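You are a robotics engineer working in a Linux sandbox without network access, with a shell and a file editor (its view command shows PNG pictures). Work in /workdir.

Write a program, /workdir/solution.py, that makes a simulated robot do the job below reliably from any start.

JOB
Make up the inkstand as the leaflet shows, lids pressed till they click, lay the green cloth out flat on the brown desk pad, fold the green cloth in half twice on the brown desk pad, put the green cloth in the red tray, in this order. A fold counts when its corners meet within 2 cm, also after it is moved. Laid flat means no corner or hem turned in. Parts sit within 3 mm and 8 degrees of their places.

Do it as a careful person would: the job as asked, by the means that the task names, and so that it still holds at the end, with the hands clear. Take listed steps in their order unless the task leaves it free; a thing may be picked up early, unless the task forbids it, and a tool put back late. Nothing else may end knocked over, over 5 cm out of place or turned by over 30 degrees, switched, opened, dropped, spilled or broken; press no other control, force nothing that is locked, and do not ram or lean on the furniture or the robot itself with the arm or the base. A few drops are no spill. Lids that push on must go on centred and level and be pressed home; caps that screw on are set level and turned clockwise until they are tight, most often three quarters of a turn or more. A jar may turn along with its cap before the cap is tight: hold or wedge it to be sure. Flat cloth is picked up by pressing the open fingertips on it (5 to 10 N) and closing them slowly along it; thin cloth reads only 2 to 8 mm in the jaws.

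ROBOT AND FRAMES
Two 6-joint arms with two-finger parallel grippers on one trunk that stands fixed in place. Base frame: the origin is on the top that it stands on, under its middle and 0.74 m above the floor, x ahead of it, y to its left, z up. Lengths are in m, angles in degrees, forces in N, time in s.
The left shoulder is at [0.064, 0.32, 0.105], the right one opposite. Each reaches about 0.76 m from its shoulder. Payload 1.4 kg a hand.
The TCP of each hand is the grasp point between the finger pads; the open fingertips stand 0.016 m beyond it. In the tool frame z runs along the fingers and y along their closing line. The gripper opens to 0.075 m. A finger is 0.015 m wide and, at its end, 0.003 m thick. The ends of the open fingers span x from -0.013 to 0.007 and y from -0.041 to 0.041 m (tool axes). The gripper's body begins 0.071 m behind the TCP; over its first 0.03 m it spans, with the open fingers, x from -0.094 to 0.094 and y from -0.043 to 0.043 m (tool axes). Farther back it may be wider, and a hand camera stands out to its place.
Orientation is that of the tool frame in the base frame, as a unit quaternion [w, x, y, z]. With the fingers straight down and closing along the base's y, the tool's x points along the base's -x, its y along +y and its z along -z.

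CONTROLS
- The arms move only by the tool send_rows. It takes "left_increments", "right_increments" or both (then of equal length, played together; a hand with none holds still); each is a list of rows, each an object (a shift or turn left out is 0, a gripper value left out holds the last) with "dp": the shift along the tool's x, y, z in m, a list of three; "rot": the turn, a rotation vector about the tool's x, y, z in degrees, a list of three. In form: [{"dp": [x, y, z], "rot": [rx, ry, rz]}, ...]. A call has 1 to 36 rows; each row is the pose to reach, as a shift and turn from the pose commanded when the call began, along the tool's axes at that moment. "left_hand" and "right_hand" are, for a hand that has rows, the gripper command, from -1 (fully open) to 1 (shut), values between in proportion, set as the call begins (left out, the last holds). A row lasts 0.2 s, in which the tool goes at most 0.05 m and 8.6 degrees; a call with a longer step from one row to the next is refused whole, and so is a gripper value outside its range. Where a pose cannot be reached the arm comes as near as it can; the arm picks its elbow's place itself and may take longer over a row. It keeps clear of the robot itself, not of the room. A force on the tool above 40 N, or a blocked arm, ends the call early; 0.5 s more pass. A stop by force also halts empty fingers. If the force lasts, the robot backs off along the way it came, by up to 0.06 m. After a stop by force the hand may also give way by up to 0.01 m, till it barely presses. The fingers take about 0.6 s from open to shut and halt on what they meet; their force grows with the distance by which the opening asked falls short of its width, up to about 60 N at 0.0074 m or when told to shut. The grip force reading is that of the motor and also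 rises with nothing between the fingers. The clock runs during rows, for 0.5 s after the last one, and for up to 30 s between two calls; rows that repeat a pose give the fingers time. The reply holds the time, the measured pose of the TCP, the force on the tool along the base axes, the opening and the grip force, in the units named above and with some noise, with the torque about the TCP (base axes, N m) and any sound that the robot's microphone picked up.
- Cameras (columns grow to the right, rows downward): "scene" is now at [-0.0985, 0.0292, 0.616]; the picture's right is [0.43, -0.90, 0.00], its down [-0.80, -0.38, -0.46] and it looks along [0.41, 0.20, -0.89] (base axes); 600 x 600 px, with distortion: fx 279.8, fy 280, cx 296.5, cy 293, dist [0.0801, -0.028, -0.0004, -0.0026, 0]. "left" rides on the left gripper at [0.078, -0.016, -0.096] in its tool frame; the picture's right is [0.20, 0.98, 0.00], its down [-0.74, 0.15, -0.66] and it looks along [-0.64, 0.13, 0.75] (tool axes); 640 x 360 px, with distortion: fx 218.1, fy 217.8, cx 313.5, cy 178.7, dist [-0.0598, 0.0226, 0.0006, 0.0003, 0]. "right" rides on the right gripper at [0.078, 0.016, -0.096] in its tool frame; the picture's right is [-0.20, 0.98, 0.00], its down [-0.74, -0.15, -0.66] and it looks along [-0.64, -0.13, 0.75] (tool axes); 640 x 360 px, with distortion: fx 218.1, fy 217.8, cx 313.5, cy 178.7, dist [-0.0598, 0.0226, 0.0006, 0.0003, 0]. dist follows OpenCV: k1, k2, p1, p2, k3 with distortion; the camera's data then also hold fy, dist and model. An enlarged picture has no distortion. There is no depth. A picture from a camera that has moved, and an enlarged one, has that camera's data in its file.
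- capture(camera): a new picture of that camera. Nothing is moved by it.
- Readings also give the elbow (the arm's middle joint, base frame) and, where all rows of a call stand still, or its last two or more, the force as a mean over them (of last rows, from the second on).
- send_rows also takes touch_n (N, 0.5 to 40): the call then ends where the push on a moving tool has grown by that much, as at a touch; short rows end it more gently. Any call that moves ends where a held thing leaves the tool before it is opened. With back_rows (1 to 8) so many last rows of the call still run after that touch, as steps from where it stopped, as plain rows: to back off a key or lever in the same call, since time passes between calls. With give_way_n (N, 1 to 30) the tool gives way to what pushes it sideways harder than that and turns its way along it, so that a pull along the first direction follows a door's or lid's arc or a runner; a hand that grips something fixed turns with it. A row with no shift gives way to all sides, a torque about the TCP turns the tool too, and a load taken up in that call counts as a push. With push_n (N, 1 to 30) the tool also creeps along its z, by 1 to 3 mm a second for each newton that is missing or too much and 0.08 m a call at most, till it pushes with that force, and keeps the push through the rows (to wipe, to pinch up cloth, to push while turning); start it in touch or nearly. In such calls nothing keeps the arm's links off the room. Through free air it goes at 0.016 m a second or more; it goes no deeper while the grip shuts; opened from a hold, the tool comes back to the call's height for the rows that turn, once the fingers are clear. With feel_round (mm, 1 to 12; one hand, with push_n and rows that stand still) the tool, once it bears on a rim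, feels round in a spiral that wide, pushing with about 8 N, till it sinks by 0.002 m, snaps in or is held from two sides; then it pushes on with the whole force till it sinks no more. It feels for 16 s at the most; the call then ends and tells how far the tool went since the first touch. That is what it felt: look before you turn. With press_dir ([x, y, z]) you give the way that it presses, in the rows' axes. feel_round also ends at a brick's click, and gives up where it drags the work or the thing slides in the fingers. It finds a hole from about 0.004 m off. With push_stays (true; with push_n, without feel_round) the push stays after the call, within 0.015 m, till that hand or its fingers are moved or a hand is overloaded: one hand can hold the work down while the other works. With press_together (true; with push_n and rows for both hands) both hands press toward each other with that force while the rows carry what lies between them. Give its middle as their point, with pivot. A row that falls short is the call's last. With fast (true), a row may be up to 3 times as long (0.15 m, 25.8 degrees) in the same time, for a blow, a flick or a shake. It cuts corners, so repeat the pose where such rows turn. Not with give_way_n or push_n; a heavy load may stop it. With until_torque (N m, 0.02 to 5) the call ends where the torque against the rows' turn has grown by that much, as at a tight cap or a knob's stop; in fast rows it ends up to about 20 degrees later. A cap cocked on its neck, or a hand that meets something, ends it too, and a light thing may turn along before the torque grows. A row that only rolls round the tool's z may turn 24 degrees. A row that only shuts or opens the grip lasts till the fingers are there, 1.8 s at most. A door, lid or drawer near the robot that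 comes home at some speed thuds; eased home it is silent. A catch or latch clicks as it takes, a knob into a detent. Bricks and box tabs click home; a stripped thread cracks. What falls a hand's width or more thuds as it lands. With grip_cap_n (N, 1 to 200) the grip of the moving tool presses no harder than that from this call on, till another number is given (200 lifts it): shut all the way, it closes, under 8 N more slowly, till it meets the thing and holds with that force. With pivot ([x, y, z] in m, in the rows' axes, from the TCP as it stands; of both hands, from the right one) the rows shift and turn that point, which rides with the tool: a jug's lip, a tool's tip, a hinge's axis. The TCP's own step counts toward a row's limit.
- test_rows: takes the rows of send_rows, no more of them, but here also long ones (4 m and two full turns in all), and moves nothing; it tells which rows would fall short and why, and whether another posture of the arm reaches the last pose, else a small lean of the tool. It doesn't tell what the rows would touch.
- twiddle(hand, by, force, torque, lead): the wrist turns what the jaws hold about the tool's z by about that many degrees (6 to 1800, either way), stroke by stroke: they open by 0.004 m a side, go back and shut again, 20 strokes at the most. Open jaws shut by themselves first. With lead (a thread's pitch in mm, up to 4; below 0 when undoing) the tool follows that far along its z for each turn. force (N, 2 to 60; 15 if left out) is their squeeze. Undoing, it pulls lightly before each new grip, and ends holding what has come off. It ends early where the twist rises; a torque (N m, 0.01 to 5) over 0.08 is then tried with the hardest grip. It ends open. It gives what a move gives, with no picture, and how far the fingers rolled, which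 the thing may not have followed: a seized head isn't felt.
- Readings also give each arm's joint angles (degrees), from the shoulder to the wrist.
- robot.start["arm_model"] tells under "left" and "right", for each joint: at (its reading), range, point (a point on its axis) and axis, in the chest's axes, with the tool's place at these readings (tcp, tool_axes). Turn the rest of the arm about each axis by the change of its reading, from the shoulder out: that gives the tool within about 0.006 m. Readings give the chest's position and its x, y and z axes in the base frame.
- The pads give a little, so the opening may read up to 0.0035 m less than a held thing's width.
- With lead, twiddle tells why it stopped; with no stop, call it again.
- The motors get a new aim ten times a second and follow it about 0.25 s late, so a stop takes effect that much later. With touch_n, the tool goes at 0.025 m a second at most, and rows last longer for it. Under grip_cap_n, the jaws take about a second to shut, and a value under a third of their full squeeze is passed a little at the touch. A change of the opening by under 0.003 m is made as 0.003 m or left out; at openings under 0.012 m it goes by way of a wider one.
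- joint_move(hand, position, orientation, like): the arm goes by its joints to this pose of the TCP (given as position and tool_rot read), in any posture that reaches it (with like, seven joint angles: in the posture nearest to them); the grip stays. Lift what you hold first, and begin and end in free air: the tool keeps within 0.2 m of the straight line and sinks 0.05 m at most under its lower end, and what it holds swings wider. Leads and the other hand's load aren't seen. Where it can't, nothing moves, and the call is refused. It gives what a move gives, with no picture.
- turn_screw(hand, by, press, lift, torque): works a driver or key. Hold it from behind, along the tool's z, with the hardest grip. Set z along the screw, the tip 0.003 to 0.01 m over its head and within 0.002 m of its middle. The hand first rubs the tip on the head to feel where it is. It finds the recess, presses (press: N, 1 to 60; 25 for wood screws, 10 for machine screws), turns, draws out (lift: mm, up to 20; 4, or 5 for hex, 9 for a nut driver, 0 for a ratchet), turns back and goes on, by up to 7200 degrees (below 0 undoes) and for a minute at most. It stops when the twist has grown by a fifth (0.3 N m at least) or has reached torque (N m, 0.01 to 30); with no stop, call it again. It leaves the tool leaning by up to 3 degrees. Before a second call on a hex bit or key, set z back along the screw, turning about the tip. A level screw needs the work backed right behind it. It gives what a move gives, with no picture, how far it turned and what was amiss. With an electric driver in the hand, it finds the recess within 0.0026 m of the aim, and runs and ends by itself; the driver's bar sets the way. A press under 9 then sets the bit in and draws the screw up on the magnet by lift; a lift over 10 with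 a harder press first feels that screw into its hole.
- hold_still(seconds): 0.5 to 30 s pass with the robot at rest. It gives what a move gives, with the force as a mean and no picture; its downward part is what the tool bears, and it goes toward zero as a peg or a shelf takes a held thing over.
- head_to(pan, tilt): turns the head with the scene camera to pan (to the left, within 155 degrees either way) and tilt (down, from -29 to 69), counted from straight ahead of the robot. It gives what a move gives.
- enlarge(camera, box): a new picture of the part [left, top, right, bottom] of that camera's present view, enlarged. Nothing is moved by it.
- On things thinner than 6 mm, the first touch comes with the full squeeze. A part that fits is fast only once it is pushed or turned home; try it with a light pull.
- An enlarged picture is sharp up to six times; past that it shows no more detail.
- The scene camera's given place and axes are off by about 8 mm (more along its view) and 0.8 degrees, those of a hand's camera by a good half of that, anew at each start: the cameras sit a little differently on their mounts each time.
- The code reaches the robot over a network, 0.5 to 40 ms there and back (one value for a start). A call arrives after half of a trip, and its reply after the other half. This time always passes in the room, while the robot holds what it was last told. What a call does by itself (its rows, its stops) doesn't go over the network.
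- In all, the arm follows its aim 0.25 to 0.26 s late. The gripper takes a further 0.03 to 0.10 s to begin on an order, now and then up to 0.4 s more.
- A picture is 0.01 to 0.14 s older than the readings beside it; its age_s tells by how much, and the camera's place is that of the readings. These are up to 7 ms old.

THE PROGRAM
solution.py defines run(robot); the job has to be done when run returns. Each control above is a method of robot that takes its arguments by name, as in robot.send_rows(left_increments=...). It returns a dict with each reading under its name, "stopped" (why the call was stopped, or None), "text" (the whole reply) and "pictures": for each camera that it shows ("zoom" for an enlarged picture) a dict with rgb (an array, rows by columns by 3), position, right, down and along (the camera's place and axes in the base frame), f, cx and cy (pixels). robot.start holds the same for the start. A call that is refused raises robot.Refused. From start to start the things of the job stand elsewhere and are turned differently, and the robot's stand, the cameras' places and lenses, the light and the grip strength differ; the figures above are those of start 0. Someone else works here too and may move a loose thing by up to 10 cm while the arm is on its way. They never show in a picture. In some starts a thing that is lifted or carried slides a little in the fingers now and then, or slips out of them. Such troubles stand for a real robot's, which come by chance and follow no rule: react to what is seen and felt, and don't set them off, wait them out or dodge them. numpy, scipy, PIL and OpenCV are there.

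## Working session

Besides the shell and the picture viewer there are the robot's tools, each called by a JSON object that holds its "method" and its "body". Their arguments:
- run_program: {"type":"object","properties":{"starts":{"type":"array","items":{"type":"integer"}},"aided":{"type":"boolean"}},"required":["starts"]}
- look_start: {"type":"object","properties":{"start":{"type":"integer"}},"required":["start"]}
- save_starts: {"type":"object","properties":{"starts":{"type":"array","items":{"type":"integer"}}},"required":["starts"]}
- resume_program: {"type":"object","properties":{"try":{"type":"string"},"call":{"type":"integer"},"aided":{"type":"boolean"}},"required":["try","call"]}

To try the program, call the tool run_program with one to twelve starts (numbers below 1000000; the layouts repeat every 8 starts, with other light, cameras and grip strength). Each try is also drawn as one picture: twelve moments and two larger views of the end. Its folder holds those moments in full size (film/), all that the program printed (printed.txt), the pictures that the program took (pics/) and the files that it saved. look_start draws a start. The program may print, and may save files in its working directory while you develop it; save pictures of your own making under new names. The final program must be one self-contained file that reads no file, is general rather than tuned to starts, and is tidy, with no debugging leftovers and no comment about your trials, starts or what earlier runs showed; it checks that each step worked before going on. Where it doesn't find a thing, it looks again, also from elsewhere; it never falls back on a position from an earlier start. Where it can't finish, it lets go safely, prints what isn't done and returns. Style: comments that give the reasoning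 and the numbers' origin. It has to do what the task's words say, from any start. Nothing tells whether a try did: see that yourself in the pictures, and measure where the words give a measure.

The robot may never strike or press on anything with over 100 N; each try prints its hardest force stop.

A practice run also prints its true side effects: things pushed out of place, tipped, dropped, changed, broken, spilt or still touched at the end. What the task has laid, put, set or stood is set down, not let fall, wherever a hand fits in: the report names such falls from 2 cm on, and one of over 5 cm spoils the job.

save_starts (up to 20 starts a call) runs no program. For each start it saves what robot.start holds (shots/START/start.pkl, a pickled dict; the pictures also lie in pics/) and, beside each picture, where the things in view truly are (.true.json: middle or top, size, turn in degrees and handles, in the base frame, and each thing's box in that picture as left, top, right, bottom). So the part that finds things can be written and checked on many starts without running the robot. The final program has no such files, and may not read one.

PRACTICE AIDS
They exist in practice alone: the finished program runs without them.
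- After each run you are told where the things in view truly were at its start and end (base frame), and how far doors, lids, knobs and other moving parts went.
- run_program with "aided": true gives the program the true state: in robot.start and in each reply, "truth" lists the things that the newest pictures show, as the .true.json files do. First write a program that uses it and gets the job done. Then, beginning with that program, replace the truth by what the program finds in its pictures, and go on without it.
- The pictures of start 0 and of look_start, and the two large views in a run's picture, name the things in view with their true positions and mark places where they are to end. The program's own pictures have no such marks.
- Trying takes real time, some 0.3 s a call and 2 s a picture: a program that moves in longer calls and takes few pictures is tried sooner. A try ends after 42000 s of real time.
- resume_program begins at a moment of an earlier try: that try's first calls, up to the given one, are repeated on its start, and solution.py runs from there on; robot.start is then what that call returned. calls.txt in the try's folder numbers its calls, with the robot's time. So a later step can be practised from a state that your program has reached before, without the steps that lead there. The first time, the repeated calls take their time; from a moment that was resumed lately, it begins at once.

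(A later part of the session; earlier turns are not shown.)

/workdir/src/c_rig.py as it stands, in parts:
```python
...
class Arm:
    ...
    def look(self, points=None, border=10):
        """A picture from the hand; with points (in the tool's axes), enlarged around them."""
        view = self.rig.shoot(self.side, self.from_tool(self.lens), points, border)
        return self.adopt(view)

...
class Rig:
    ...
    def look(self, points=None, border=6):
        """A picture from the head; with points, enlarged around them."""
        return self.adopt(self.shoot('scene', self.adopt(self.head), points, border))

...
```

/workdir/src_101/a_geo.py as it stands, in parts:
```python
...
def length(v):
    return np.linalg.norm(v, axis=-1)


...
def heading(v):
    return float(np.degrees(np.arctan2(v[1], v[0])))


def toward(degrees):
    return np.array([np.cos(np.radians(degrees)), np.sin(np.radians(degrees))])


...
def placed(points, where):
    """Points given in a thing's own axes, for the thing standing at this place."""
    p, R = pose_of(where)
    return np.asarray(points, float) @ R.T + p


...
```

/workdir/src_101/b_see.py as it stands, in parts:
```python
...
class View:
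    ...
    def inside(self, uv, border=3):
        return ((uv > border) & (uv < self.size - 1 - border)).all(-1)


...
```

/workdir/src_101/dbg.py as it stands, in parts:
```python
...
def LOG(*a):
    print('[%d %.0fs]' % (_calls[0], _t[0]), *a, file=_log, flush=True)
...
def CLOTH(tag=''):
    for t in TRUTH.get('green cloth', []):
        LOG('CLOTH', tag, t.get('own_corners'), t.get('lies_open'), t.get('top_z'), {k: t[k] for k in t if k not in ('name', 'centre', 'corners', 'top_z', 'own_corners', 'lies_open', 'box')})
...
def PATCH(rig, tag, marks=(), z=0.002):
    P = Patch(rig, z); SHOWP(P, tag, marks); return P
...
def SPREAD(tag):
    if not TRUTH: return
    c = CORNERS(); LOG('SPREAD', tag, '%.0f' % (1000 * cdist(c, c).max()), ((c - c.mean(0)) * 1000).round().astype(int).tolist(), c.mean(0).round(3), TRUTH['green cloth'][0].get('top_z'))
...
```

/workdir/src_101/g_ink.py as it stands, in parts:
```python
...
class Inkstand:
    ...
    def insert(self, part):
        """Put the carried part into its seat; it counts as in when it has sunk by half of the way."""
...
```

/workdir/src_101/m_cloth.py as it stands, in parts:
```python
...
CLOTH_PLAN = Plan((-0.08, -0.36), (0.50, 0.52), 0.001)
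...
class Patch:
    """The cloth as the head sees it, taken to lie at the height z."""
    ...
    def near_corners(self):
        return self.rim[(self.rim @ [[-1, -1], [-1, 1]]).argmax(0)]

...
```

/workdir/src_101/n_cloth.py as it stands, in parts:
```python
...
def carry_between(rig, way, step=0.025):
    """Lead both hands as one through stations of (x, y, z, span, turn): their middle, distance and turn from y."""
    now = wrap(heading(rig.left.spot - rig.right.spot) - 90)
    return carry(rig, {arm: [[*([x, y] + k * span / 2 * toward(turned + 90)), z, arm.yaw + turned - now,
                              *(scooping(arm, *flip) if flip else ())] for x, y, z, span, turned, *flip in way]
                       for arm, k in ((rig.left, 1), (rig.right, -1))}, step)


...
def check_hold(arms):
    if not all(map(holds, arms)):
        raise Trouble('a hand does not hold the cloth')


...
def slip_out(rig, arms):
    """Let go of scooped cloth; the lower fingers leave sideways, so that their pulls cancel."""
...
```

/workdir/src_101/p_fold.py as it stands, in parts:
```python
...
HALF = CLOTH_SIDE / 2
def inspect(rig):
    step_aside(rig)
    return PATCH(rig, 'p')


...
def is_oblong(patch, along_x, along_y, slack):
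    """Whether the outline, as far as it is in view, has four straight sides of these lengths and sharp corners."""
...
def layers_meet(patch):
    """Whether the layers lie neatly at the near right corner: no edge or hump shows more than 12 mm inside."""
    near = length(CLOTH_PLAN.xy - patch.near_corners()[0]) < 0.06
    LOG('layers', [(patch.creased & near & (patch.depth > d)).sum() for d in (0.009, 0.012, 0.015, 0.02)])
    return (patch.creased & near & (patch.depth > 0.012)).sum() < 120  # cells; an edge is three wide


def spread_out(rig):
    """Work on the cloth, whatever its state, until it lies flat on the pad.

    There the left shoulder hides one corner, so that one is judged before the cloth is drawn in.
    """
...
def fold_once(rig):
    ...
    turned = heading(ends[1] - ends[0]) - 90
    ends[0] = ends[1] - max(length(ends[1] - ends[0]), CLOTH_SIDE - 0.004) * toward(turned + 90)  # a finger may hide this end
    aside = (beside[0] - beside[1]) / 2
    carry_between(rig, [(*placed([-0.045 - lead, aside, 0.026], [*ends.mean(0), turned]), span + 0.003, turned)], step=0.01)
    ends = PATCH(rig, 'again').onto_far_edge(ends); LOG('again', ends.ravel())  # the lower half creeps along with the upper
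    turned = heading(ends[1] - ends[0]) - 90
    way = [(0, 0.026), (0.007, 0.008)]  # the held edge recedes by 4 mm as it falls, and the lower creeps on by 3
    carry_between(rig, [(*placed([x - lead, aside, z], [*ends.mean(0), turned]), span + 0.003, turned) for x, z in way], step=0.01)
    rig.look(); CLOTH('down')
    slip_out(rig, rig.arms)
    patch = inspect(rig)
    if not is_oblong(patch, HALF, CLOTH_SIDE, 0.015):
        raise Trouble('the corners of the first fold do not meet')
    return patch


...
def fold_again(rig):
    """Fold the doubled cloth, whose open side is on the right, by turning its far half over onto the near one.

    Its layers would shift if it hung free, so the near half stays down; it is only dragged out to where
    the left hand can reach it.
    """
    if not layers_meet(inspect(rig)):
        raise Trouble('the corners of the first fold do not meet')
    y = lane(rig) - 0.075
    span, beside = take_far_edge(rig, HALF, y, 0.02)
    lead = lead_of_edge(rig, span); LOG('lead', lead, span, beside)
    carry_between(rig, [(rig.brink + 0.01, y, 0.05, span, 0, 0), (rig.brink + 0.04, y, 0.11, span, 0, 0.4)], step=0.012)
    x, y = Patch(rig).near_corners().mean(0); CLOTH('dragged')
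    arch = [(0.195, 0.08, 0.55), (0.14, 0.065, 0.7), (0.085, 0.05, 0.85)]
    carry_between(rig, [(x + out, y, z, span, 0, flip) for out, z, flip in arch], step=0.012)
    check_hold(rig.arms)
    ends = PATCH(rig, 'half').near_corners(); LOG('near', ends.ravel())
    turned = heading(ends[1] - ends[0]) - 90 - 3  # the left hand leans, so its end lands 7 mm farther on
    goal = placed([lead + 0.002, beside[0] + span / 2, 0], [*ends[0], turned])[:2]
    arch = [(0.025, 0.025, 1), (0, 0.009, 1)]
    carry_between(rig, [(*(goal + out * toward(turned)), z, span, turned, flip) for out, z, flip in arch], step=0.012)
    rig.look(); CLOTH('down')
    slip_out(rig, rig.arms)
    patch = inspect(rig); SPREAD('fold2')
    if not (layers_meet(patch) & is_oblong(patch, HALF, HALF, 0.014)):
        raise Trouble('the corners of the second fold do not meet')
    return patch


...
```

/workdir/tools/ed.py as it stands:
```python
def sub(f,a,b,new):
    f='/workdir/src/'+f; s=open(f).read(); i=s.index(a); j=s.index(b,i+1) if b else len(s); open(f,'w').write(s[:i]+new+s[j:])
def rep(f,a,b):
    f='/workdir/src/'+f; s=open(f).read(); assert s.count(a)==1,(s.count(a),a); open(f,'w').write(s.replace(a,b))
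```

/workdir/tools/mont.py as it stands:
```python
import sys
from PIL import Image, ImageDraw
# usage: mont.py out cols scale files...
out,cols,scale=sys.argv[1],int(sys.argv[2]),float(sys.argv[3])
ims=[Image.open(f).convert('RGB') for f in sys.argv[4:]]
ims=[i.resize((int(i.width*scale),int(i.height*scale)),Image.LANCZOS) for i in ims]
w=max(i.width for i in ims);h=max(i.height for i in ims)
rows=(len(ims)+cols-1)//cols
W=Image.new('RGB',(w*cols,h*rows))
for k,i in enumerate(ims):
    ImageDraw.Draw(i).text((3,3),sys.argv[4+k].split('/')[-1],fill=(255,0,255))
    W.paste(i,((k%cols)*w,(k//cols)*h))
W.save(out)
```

View /workdir/pics/m.png

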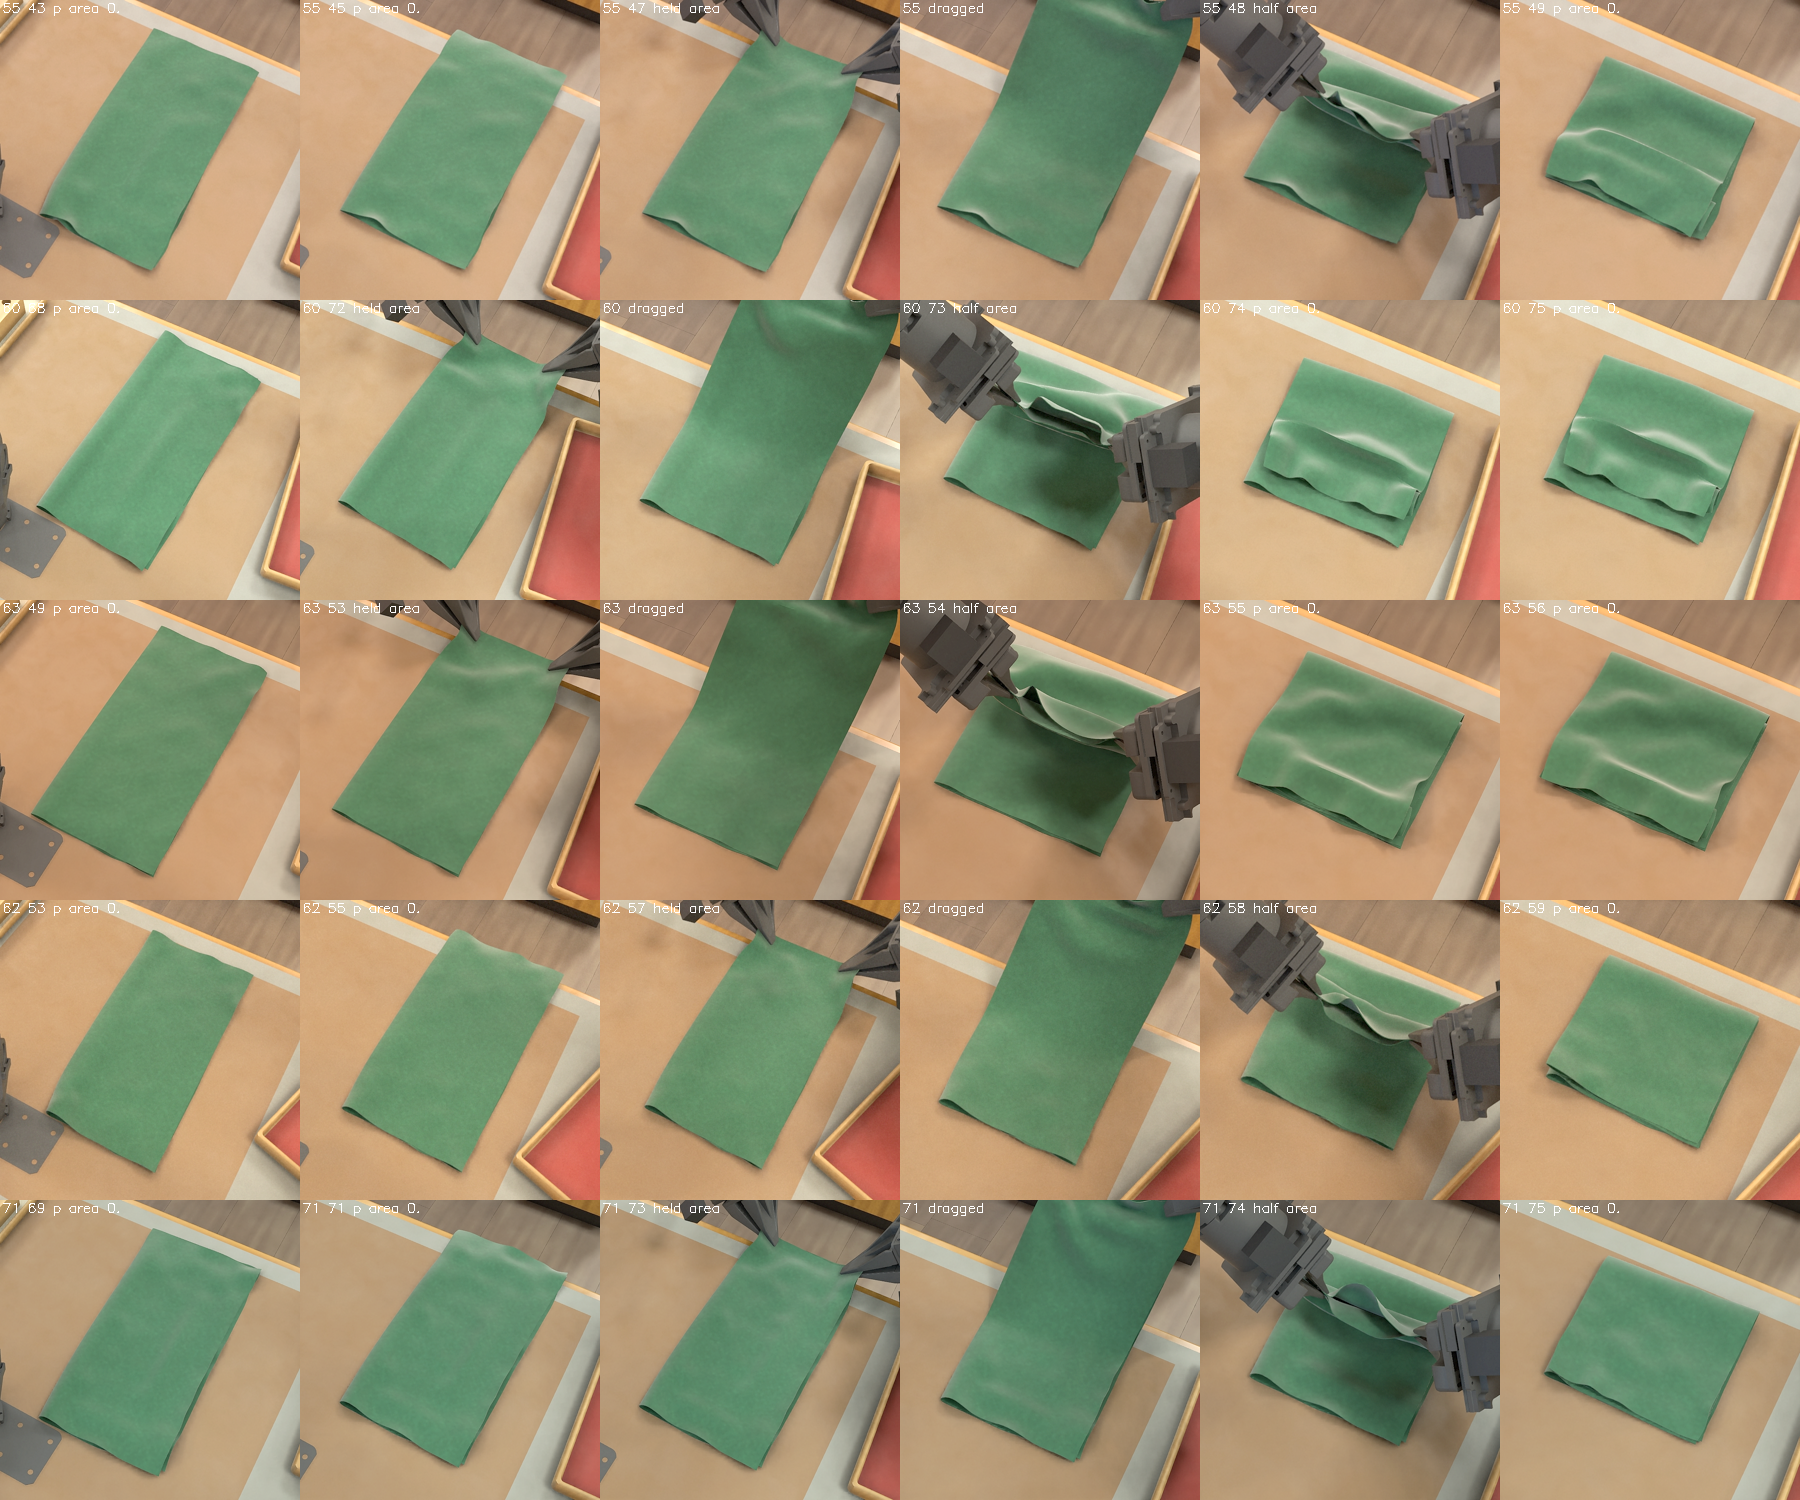

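```bash
cd /workdir && python3 - <<'E'
import sys; sys.path.insert(0,'tools')
from ed import *
rep('p_fold.py','''    """Whether the layers lie neatly at the near right corner: no edge or hump shows more than 12 mm inside."""
    near = length(CLOTH_PLAN.xy - patch.near_corners()[0]) < 0.06
    LOG('layers', [(patch.creased & near & (patch.depth > d)).sum() for d in (0.009, 0.012, 0.015, 0.02)])
    return (patch.creased & near & (patch.depth > 0.012)).sum() < 120  # cells; an edge is three wide
''','''    """Whether the layers lie neatly at the near right corner: no edge or hump shows more than 12 mm inside."""
    near = length(CLOTH_PLAN.xy - patch.near_corners()[0]) < 0.06
    LOG('layers', (patch.creased & near & (patch.depth > 0.012)).sum(), 'pleat', (patch.creased & (patch.depth > 0.02)).sum())
    return (patch.creased & near & (patch.depth > 0.012)).sum() < 120  # cells; an edge is three wide


def is_pleated(patch):
    """Whether a crease runs right across. It would open as the cloth is carried, and push one corner out."""
    return (patch.creased & (patch.depth > 0.02)).sum() > 500
''')
sub('p_fold.py','''    carry_between(rig, [(rig.brink + 0.01, y, 0.05, span, 0, 0)''','''    rig.look(); CLOTH('down')
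    slip_out(rig, rig.arms)
    patch = inspect(rig); SPREAD''','''    span += 0.005  # a slack edge curls, which stiffens the cloth behind it into a pleat
    carry_between(rig, [(rig.brink + 0.01, y, 0.05, span, 0, 0), (rig.brink + 0.04, y, 0.11, span, 0, 0.35)], step=0.012)
    x, y = Patch(rig).near_corners().mean(0); CLOTH('dragged')
    arch = [(0.19, 0.105, 0.48), (0.14, 0.09, 0.6), (0.085, 0.055, 0.8)]  # on this way the fold only ever rolls inward
    carry_between(rig, [(x + out, y, z, span, 0, flip) for out, z, flip in arch], step=0.012)
    check_hold(rig.arms)
    ends = PATCH(rig, 'half').near_corners(); LOG('near', ends.ravel())
    turned = heading(ends[1] - ends[0]) - 90 - 3  # the left hand leans, so its end lands 7 mm farther on
    goal = placed([lead + 0.002, beside[0] + span / 2 - 0.004, 0], [*ends[0], turned])[:2]
    arch = [(0.025, 0.025, 0.95), (0, 0.009, 1)]
    carry_between(rig, [(*(goal + out * toward(turned)), z, span, turned, flip) for out, z, flip in arch], step=0.012)
''')
rep('p_fold.py','''    if not (layers_meet(patch) & is_oblong(patch, HALF, HALF, 0.014)):''','''    if not (layers_meet(patch) & is_oblong(patch, HALF, HALF, 0.014)) or is_pleated(patch):''')
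E
for r in 088_start46 078_start24 049_start0; do echo == $r; grep -n -m1 -B4 -A8 "TROUBLE" runs/$r/log.txt | cut -c1-260; ls runs/$r | grep -E "mark|trouble|survey" | tr '\n' ' ' | cut -c1-400; echo; done; grep -l -E "left the tool|no longer|slipped|has left" runs/*/log.txt | wc -l
```

```text
== 088_start46
42-[81 116s]    sight blue inkwell [0.3031 0.6341 8.041 ] sure 0.11 share 0.19 False err [22.1 11.1 -0.5] tilt 0 yaw 5.0
43-[81 116s]    sight blue inkwell [  0.2537   0.6333 -11.2055] sure 0.09 share 0.27 False err [-27.3  10.3  -0.5] tilt 0 yaw -14.2
44-[83 121s] picked blue inkwell 0.0 err [-18.3  34.4   2.4] tilt 90 yaw 17.7
45-[84 121s] MARK ink84
46:[84 121s] TROUBLE the fingers have missed the blue inkwell ['pick', 'grasp'] 0.0 [0.2784 0.6237 0.0214] [([0.295, 0.597, 0.024], 90), ([0.123, 0.615, 0.034], 0)]
47-[88 128s]    sight blue inkwell [ 0.3136  0.6232 88.3502] sure 0.41 share 0.19 False err [ 6.6 28.2  2.6] tilt 90 yaw 32.4
48-[88 128s]    sight blue inkwell [  0.4004   0.4577 -18.2967] sure 0.23 share 0.34 False err [  93.4 -137.3    2.4] tilt 90 yaw 15.7
49-[88 128s]    sight blue inkwell [ 0.4041  0.4391 -1.3358] sure 0.19 share 0.24 False err [  97.1 -155.9    2.4] tilt 90 yaw 32.7
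50-[88 128s] survey (0.33, 0.54, 0) [([0.307, 0.595, 0.024], 90), ([0.123, 0.615, 0.034], 0)]
51-[90 130s]    sight blue inkwell [ 0.3166  0.6015 57.7912] sure 0.42 share 0.38 False err [9.6 6.5 2.4] tilt 90 yaw 1.8
52-[90 130s]    sight blue inkwell [ 0.3189  0.5766 32.1995] sure 0.19 share 0.37 False err [ 11.9 -18.4   2.4] tilt 90 yaw -23.8
53-[90 130s] survey (0.25, 0.55, 0) [([0.307, 0.595, 0.024], 90), ([0.123, 0.615, 0.034], 0)]
54-[92 132s]    sight blue inkwell [ 0.3336  0.5972 14.9968] sure 0.49 share 0.40 False err [26.6  2.2  2.5] tilt 90 yaw -41.0
d021_trouble.jpg d022_survey.jpg d023_survey.jpg d024_survey.jpg d025_survey.jpg d026_survey.jpg d027_survey.jpg d028_survey.jpg d029_survey.jpg d030_survey.jpg d031_trouble.jpg d032_trouble.jpg d033_trouble.jpg d034_trouble.jpg d035_trouble.jpg d036_trouble.jpg d037_trouble.jpg mark_cal.pkl mark_ink105.pkl mark_ink126.pkl mark_ink132.pkl mark_ink138.pkl mark_ink144.pkl mark_ink150.pkl mark_ink156

== 078_start24
92-[204 312s]    sight blue pen [ 0.3483  0.4659 -0.    ] sure 0.27 share 0.58 False err [ 0.4 -1.3 -0.7] tilt 0
93-[206 316s] picked blue pen 0.0113 err [ 7.5  5.4 -0. ] tilt 0
94-[208 321s]    >> send_rows ['heard: thud', 'stopped in row 10 (left hand): the held thing left the tool; the commanded pose is now the measured one']
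95-[209 321s] MARK ink209
96:[209 321s] TROUBLE stopped in row 10 (left hand): the held thing left the tool; the commanded pose is now the measured one ['place', 'come_over', 'go', 'follow', 'play'] 0.0 [0.1354 0.4492 0.1477] [([0.141, 0.457, 0.031], 87), ([0.105, 0.638, 0.079], 0)]
97-[211 325s] survey (0.33, 0.54, 0) [([0.141, 0.457, 0.031], 87), ([0.105, 0.638, 0.079], 0)]
98-[213 327s] survey (0.25, 0.55, 0) [([0.141, 0.457, 0.031], 87), ([0.105, 0.638, 0.079], 0)]
99-[215 329s]    sight blue pen [ 0.15    0.4615 -0.    ] sure 0.20 share 0.30 False err [10.6  9.9 34.8] tilt 87
100-[215 329s]    sight blue pen [ 0.1267  0.3644 -0.    ] sure 0.19 share 0.12 False err [ -9.2 -90.1  34.7] tilt 87
101-[215 329s]    sight blue pen [ 0.1765  0.3084 -0.    ] sure 0.18 share 0.22 False err [  37.8 -149.6   35. ] tilt 87
102-[215 329s] survey (0.1, 0.55, 0) [([0.141, 0.457, 0.031], 87), ([0.105, 0.638, 0.079], 0)]
103-[217 333s]    sight blue pen [ 0.1745  0.4601 -0.    ] sure 0.12 share 0.85 False err [29.6  5.1 34.9] tilt 87
104-[217 333s]    sight blue pen [ 0.137  0.461 -0.   ] sure 0.09 share 0.56 False err [-5.3  4.3 35. ] tilt 87
d021_trouble.jpg d022_survey.jpg d023_survey.jpg d024_survey.jpg d025_survey.jpg d026_survey.jpg d027_survey.jpg d028_survey.jpg d029_survey.jpg d030_survey.jpg d031_trouble.jpg mark_cal.pkl mark_flat2.pkl mark_flat3.pkl mark_flat4.pkl mark_ink.pkl mark_ink209.pkl mark_ink228.pkl mark_spread1013.pkl mark_spread1054.pkl mark_spread1069.pkl mark_spread1120.pkl mark_spread1135.pkl mark_spread233.pkl 

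== 049_start0
40-[111 171s] placed gold lid share 0.98 z 0.0441 [-0. -0.] off [ 1. -0.  1.] tilt 0
41-[111 171s] plan steel socket [ 1.42  5.   85.8  82.71]
42-[115 179s] picked steel socket 0.0187 err [-1.9  1.8 -0.2] tilt 0
43-[116 181s]    >> send_rows ['stopped in row 4 (left hand): the held thing left the tool; the commanded pose is now the measured one']
44:[117 181s] TROUBLE stopped in row 4 (left hand): the held thing left the tool; the commanded pose is now the measured one 0.0 [0.3724 0.5221 0.0714] [([0.375, 0.526, 0.022], 0), ([0.259, 0.522, 0.022], 0)]
45-[121 188s] survey (0.33, 0.54, 0) [([0.375, 0.526, 0.022], 0), ([0.259, 0.522, 0.022], 0)]
46-[121 188s] plan steel socket [ 1.4   5.   85.89 82.71]
47-[125 197s] picked steel socket 0.0184 err [-1.6  1.1 -0.2] tilt 0
48-[130 203s] held [ 1.3  0.1 -0.  -0.9  0.  -0.2] 0.86 0.88 81 83 err [-2.3 -0.4  1.8] tilt 0
49-[135 211s]   push [ -0.1   0.1 -13. ]
50-[138 215s] placed steel socket share 0.85 z 0.0112 [ 2. -1.] off [1. 0. 0.] tilt 0
51-[138 215s] plan steel socket [ 1.3  -5.   68.59 89.02]
52-[142 222s] picked steel socket 0.0176 err [-1.5 -1.2 -0.1] tilt 0
d015_survey.jpg d016_trouble.jpg d017_survey.jpg d018_trouble.jpg d019_survey.jpg d020_survey.jpg d021_survey.jpg d022_survey.jpg d023_survey.jpg d024_survey.jpg d025_survey.jpg d026_survey.jpg d027_survey.jpg d028_trouble.jpg 

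65
```

```bash
cd /workdir && grep -H "TROUBLE.*held thing left" runs/*/log.txt | grep -v -E "spread_out|pull_open|fold_|stow|hang_out" | sed -e 's/stopped in row//; s/(left hand): the held thing left the tool; the commanded pose is now the measured one//' | cut -c6-220 | head -30; python3 tools/mont.py m 3 1 runs/088_start46/d02[2-6]_survey.jpg runs/078_start24/d02[3-4]_survey.jpg runs/078_start24/d028_survey.jpg runs/049_start0/d019_survey.jpg runs/049_start0/d02[023]_survey.jpg
```

```text
042_start1/log.txt:[123 224s] TROUBLE  14 (right hand): the held thing left the tool; the commanded pose is now the measured one
048_start3/log.txt:[324 613s] TROUBLE  5  0.0 [0.3712 0.5984 0.076 ]
049_start0/log.txt:[117 181s] TROUBLE  4  0.0 [0.3724 0.5221 0.0714] [([0.375, 0.526, 0.022], 0), ([0.259, 0.522, 0.022], 0)]
049_start0/log.txt:[161 250s] TROUBLE  6  0.0 [0.316  0.5197 0.0905] [([0.285, 0.535, 0.017], 90)]
078_start24/log.txt:[209 321s] TROUBLE  10  ['place', 'come_over', 'go', 'follow', 'play'] 0.0 [0.1354 0.4492 0.1477] [([0.141, 0.457, 0.031], 87), ([0.105, 0.638, 0.079], 0)]
078_start28/log.txt:[102 153s] TROUBLE  2  ['pick', 'grasp', 'rise', 'travel', 'play'] 0.0 [0.3333 0.5521 0.0325] [([0.338, 0.55, 0.015], 0), ([0.264, 0.55, 0.015], 0)]
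080_start33/log.txt:[399 679s] TROUBLE  3 (right hand): the held thing left the tool; the commanded pose is now the measured one ['stroke', 'lift_off', 'shift', 'carry', 'travel', 'play']
093_start26/log.txt:[717 1196s] TROUBLE  3 (right hand): the held thing left the tool; the commanded pose is now the measured one ['carry_between', 'carry', 'travel', 'play']
096_start47/log.txt:[145 227s] TROUBLE  5  ['place', 'insert', 'move', 'follow', 'play'] 0.0 [0.1178 0.6575 0.0602] [([0.121, 0.657, 0.029], 0)]
096_start58/log.txt:[68 105s] TROUBLE  5  ['pick', 'grasp', 'rise', 'travel', 'play'] 0.0 [0.3309 0.6286 0.0795] [([0.267, 0.623, 0.027], 0), ([0.337, 0.622, 0.027], 0)]Traceback (most recent call last):
    format = EXTENSION[ext]
             ~~~~~~~~~^^^^^
KeyError: ''

The above exception was the direct cause of the following exception:

Traceback (most recent call last):
  File "/workdir/tools/mont.py", line 13, in <module>
    W.save(out)
    ~~~~~~^^^^^
ValueError: unknown file extension: 
```

View /workdir/pics/m.png

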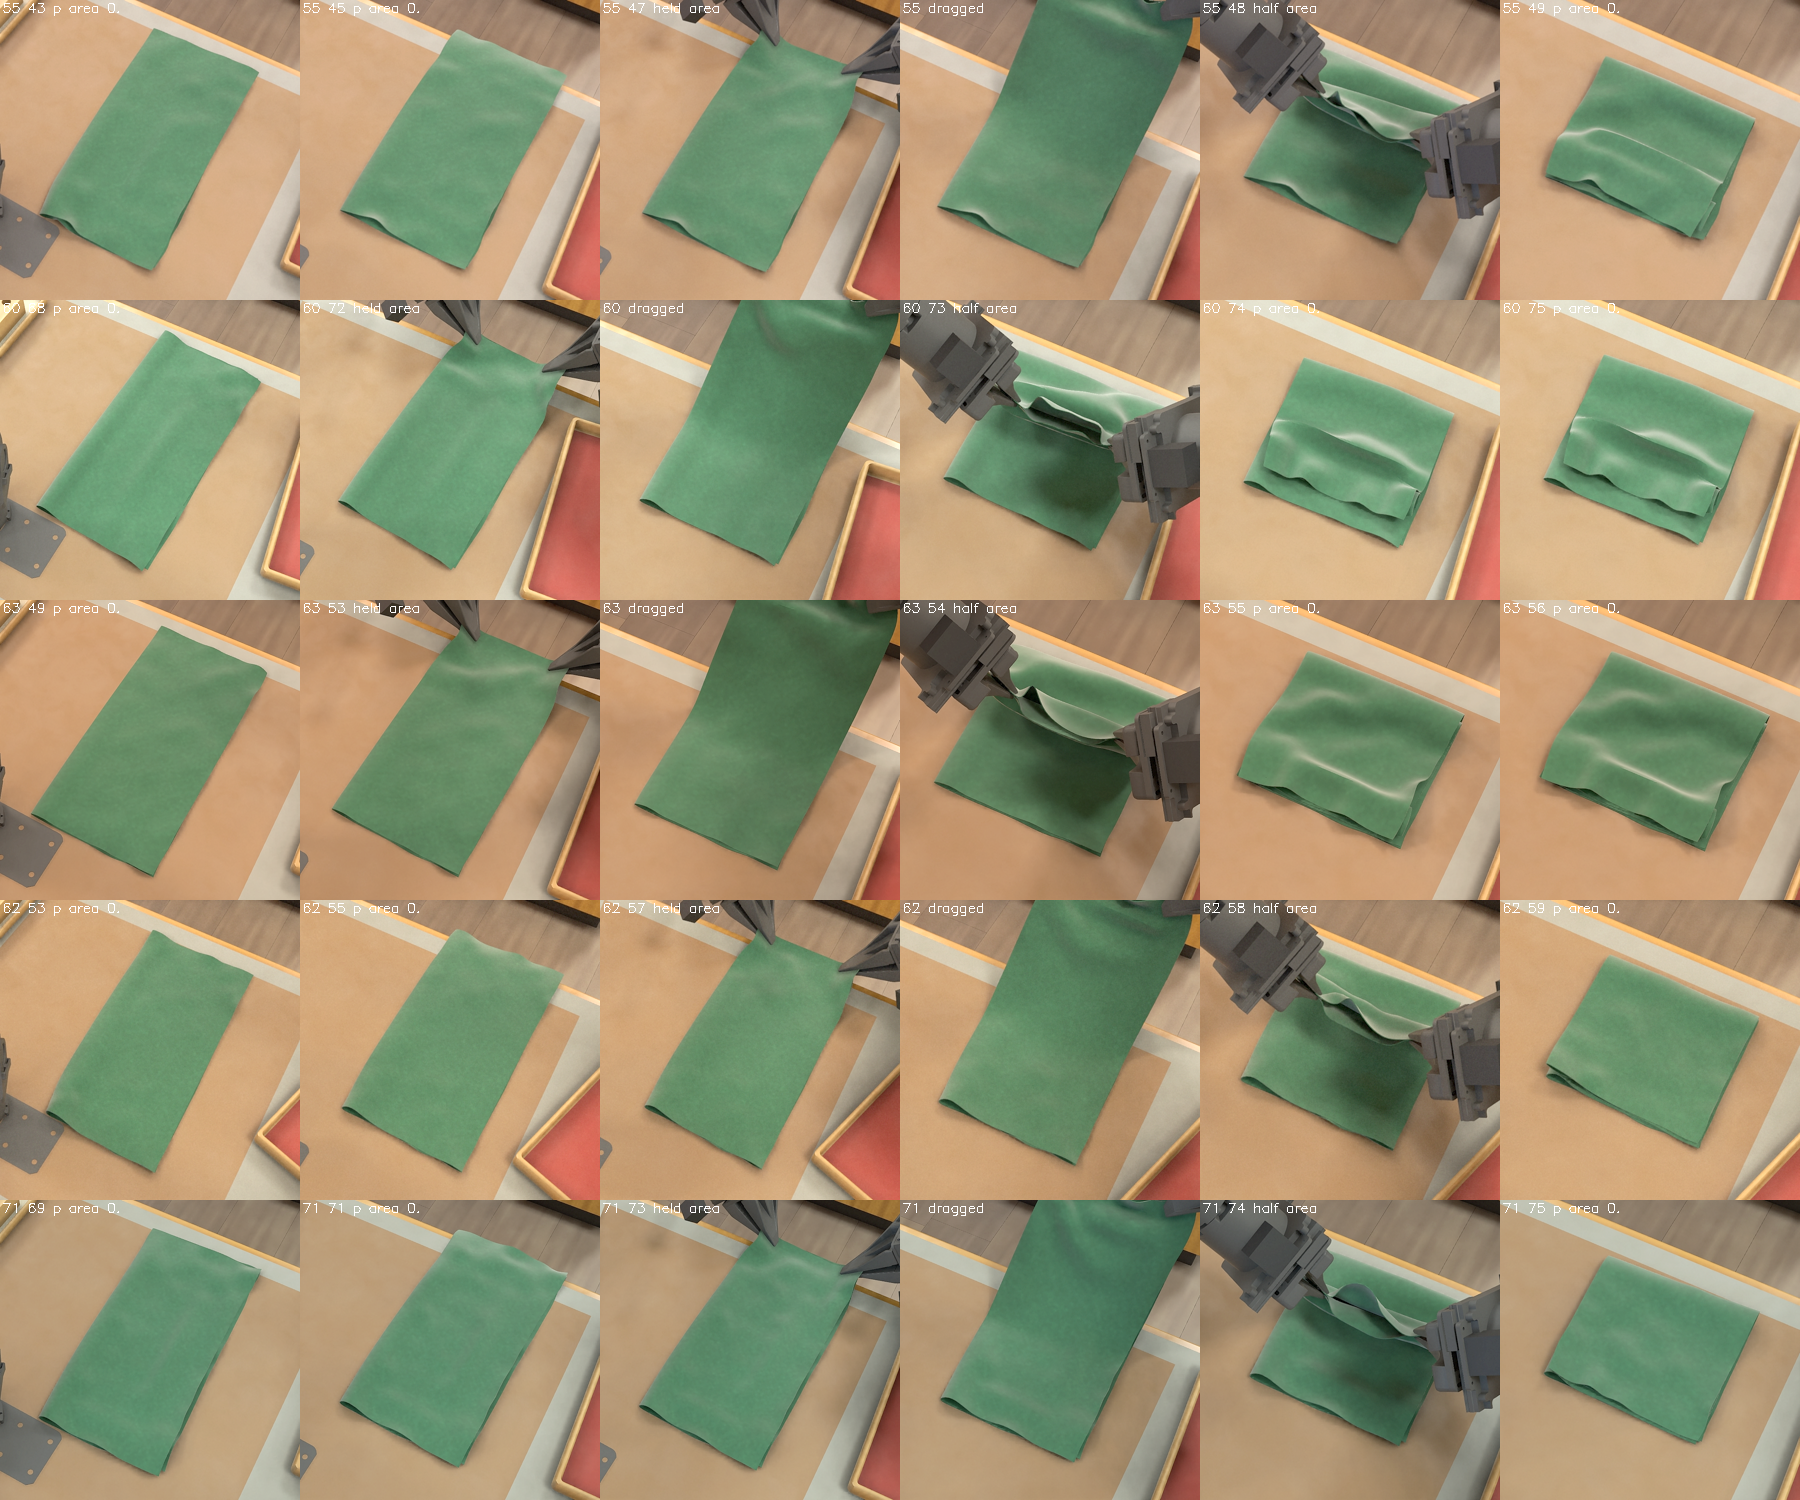

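```bash
cd /workdir && rm pics/m.png; python3 tools/mont.py pics/m.png 3 1 runs/088_start46/d02[235]_survey.jpg runs/078_start24/d02[4]_survey.jpg runs/078_start24/d028_survey.jpg runs/049_start0/d02[0]_survey.jpg
```

```text
(no output)
```

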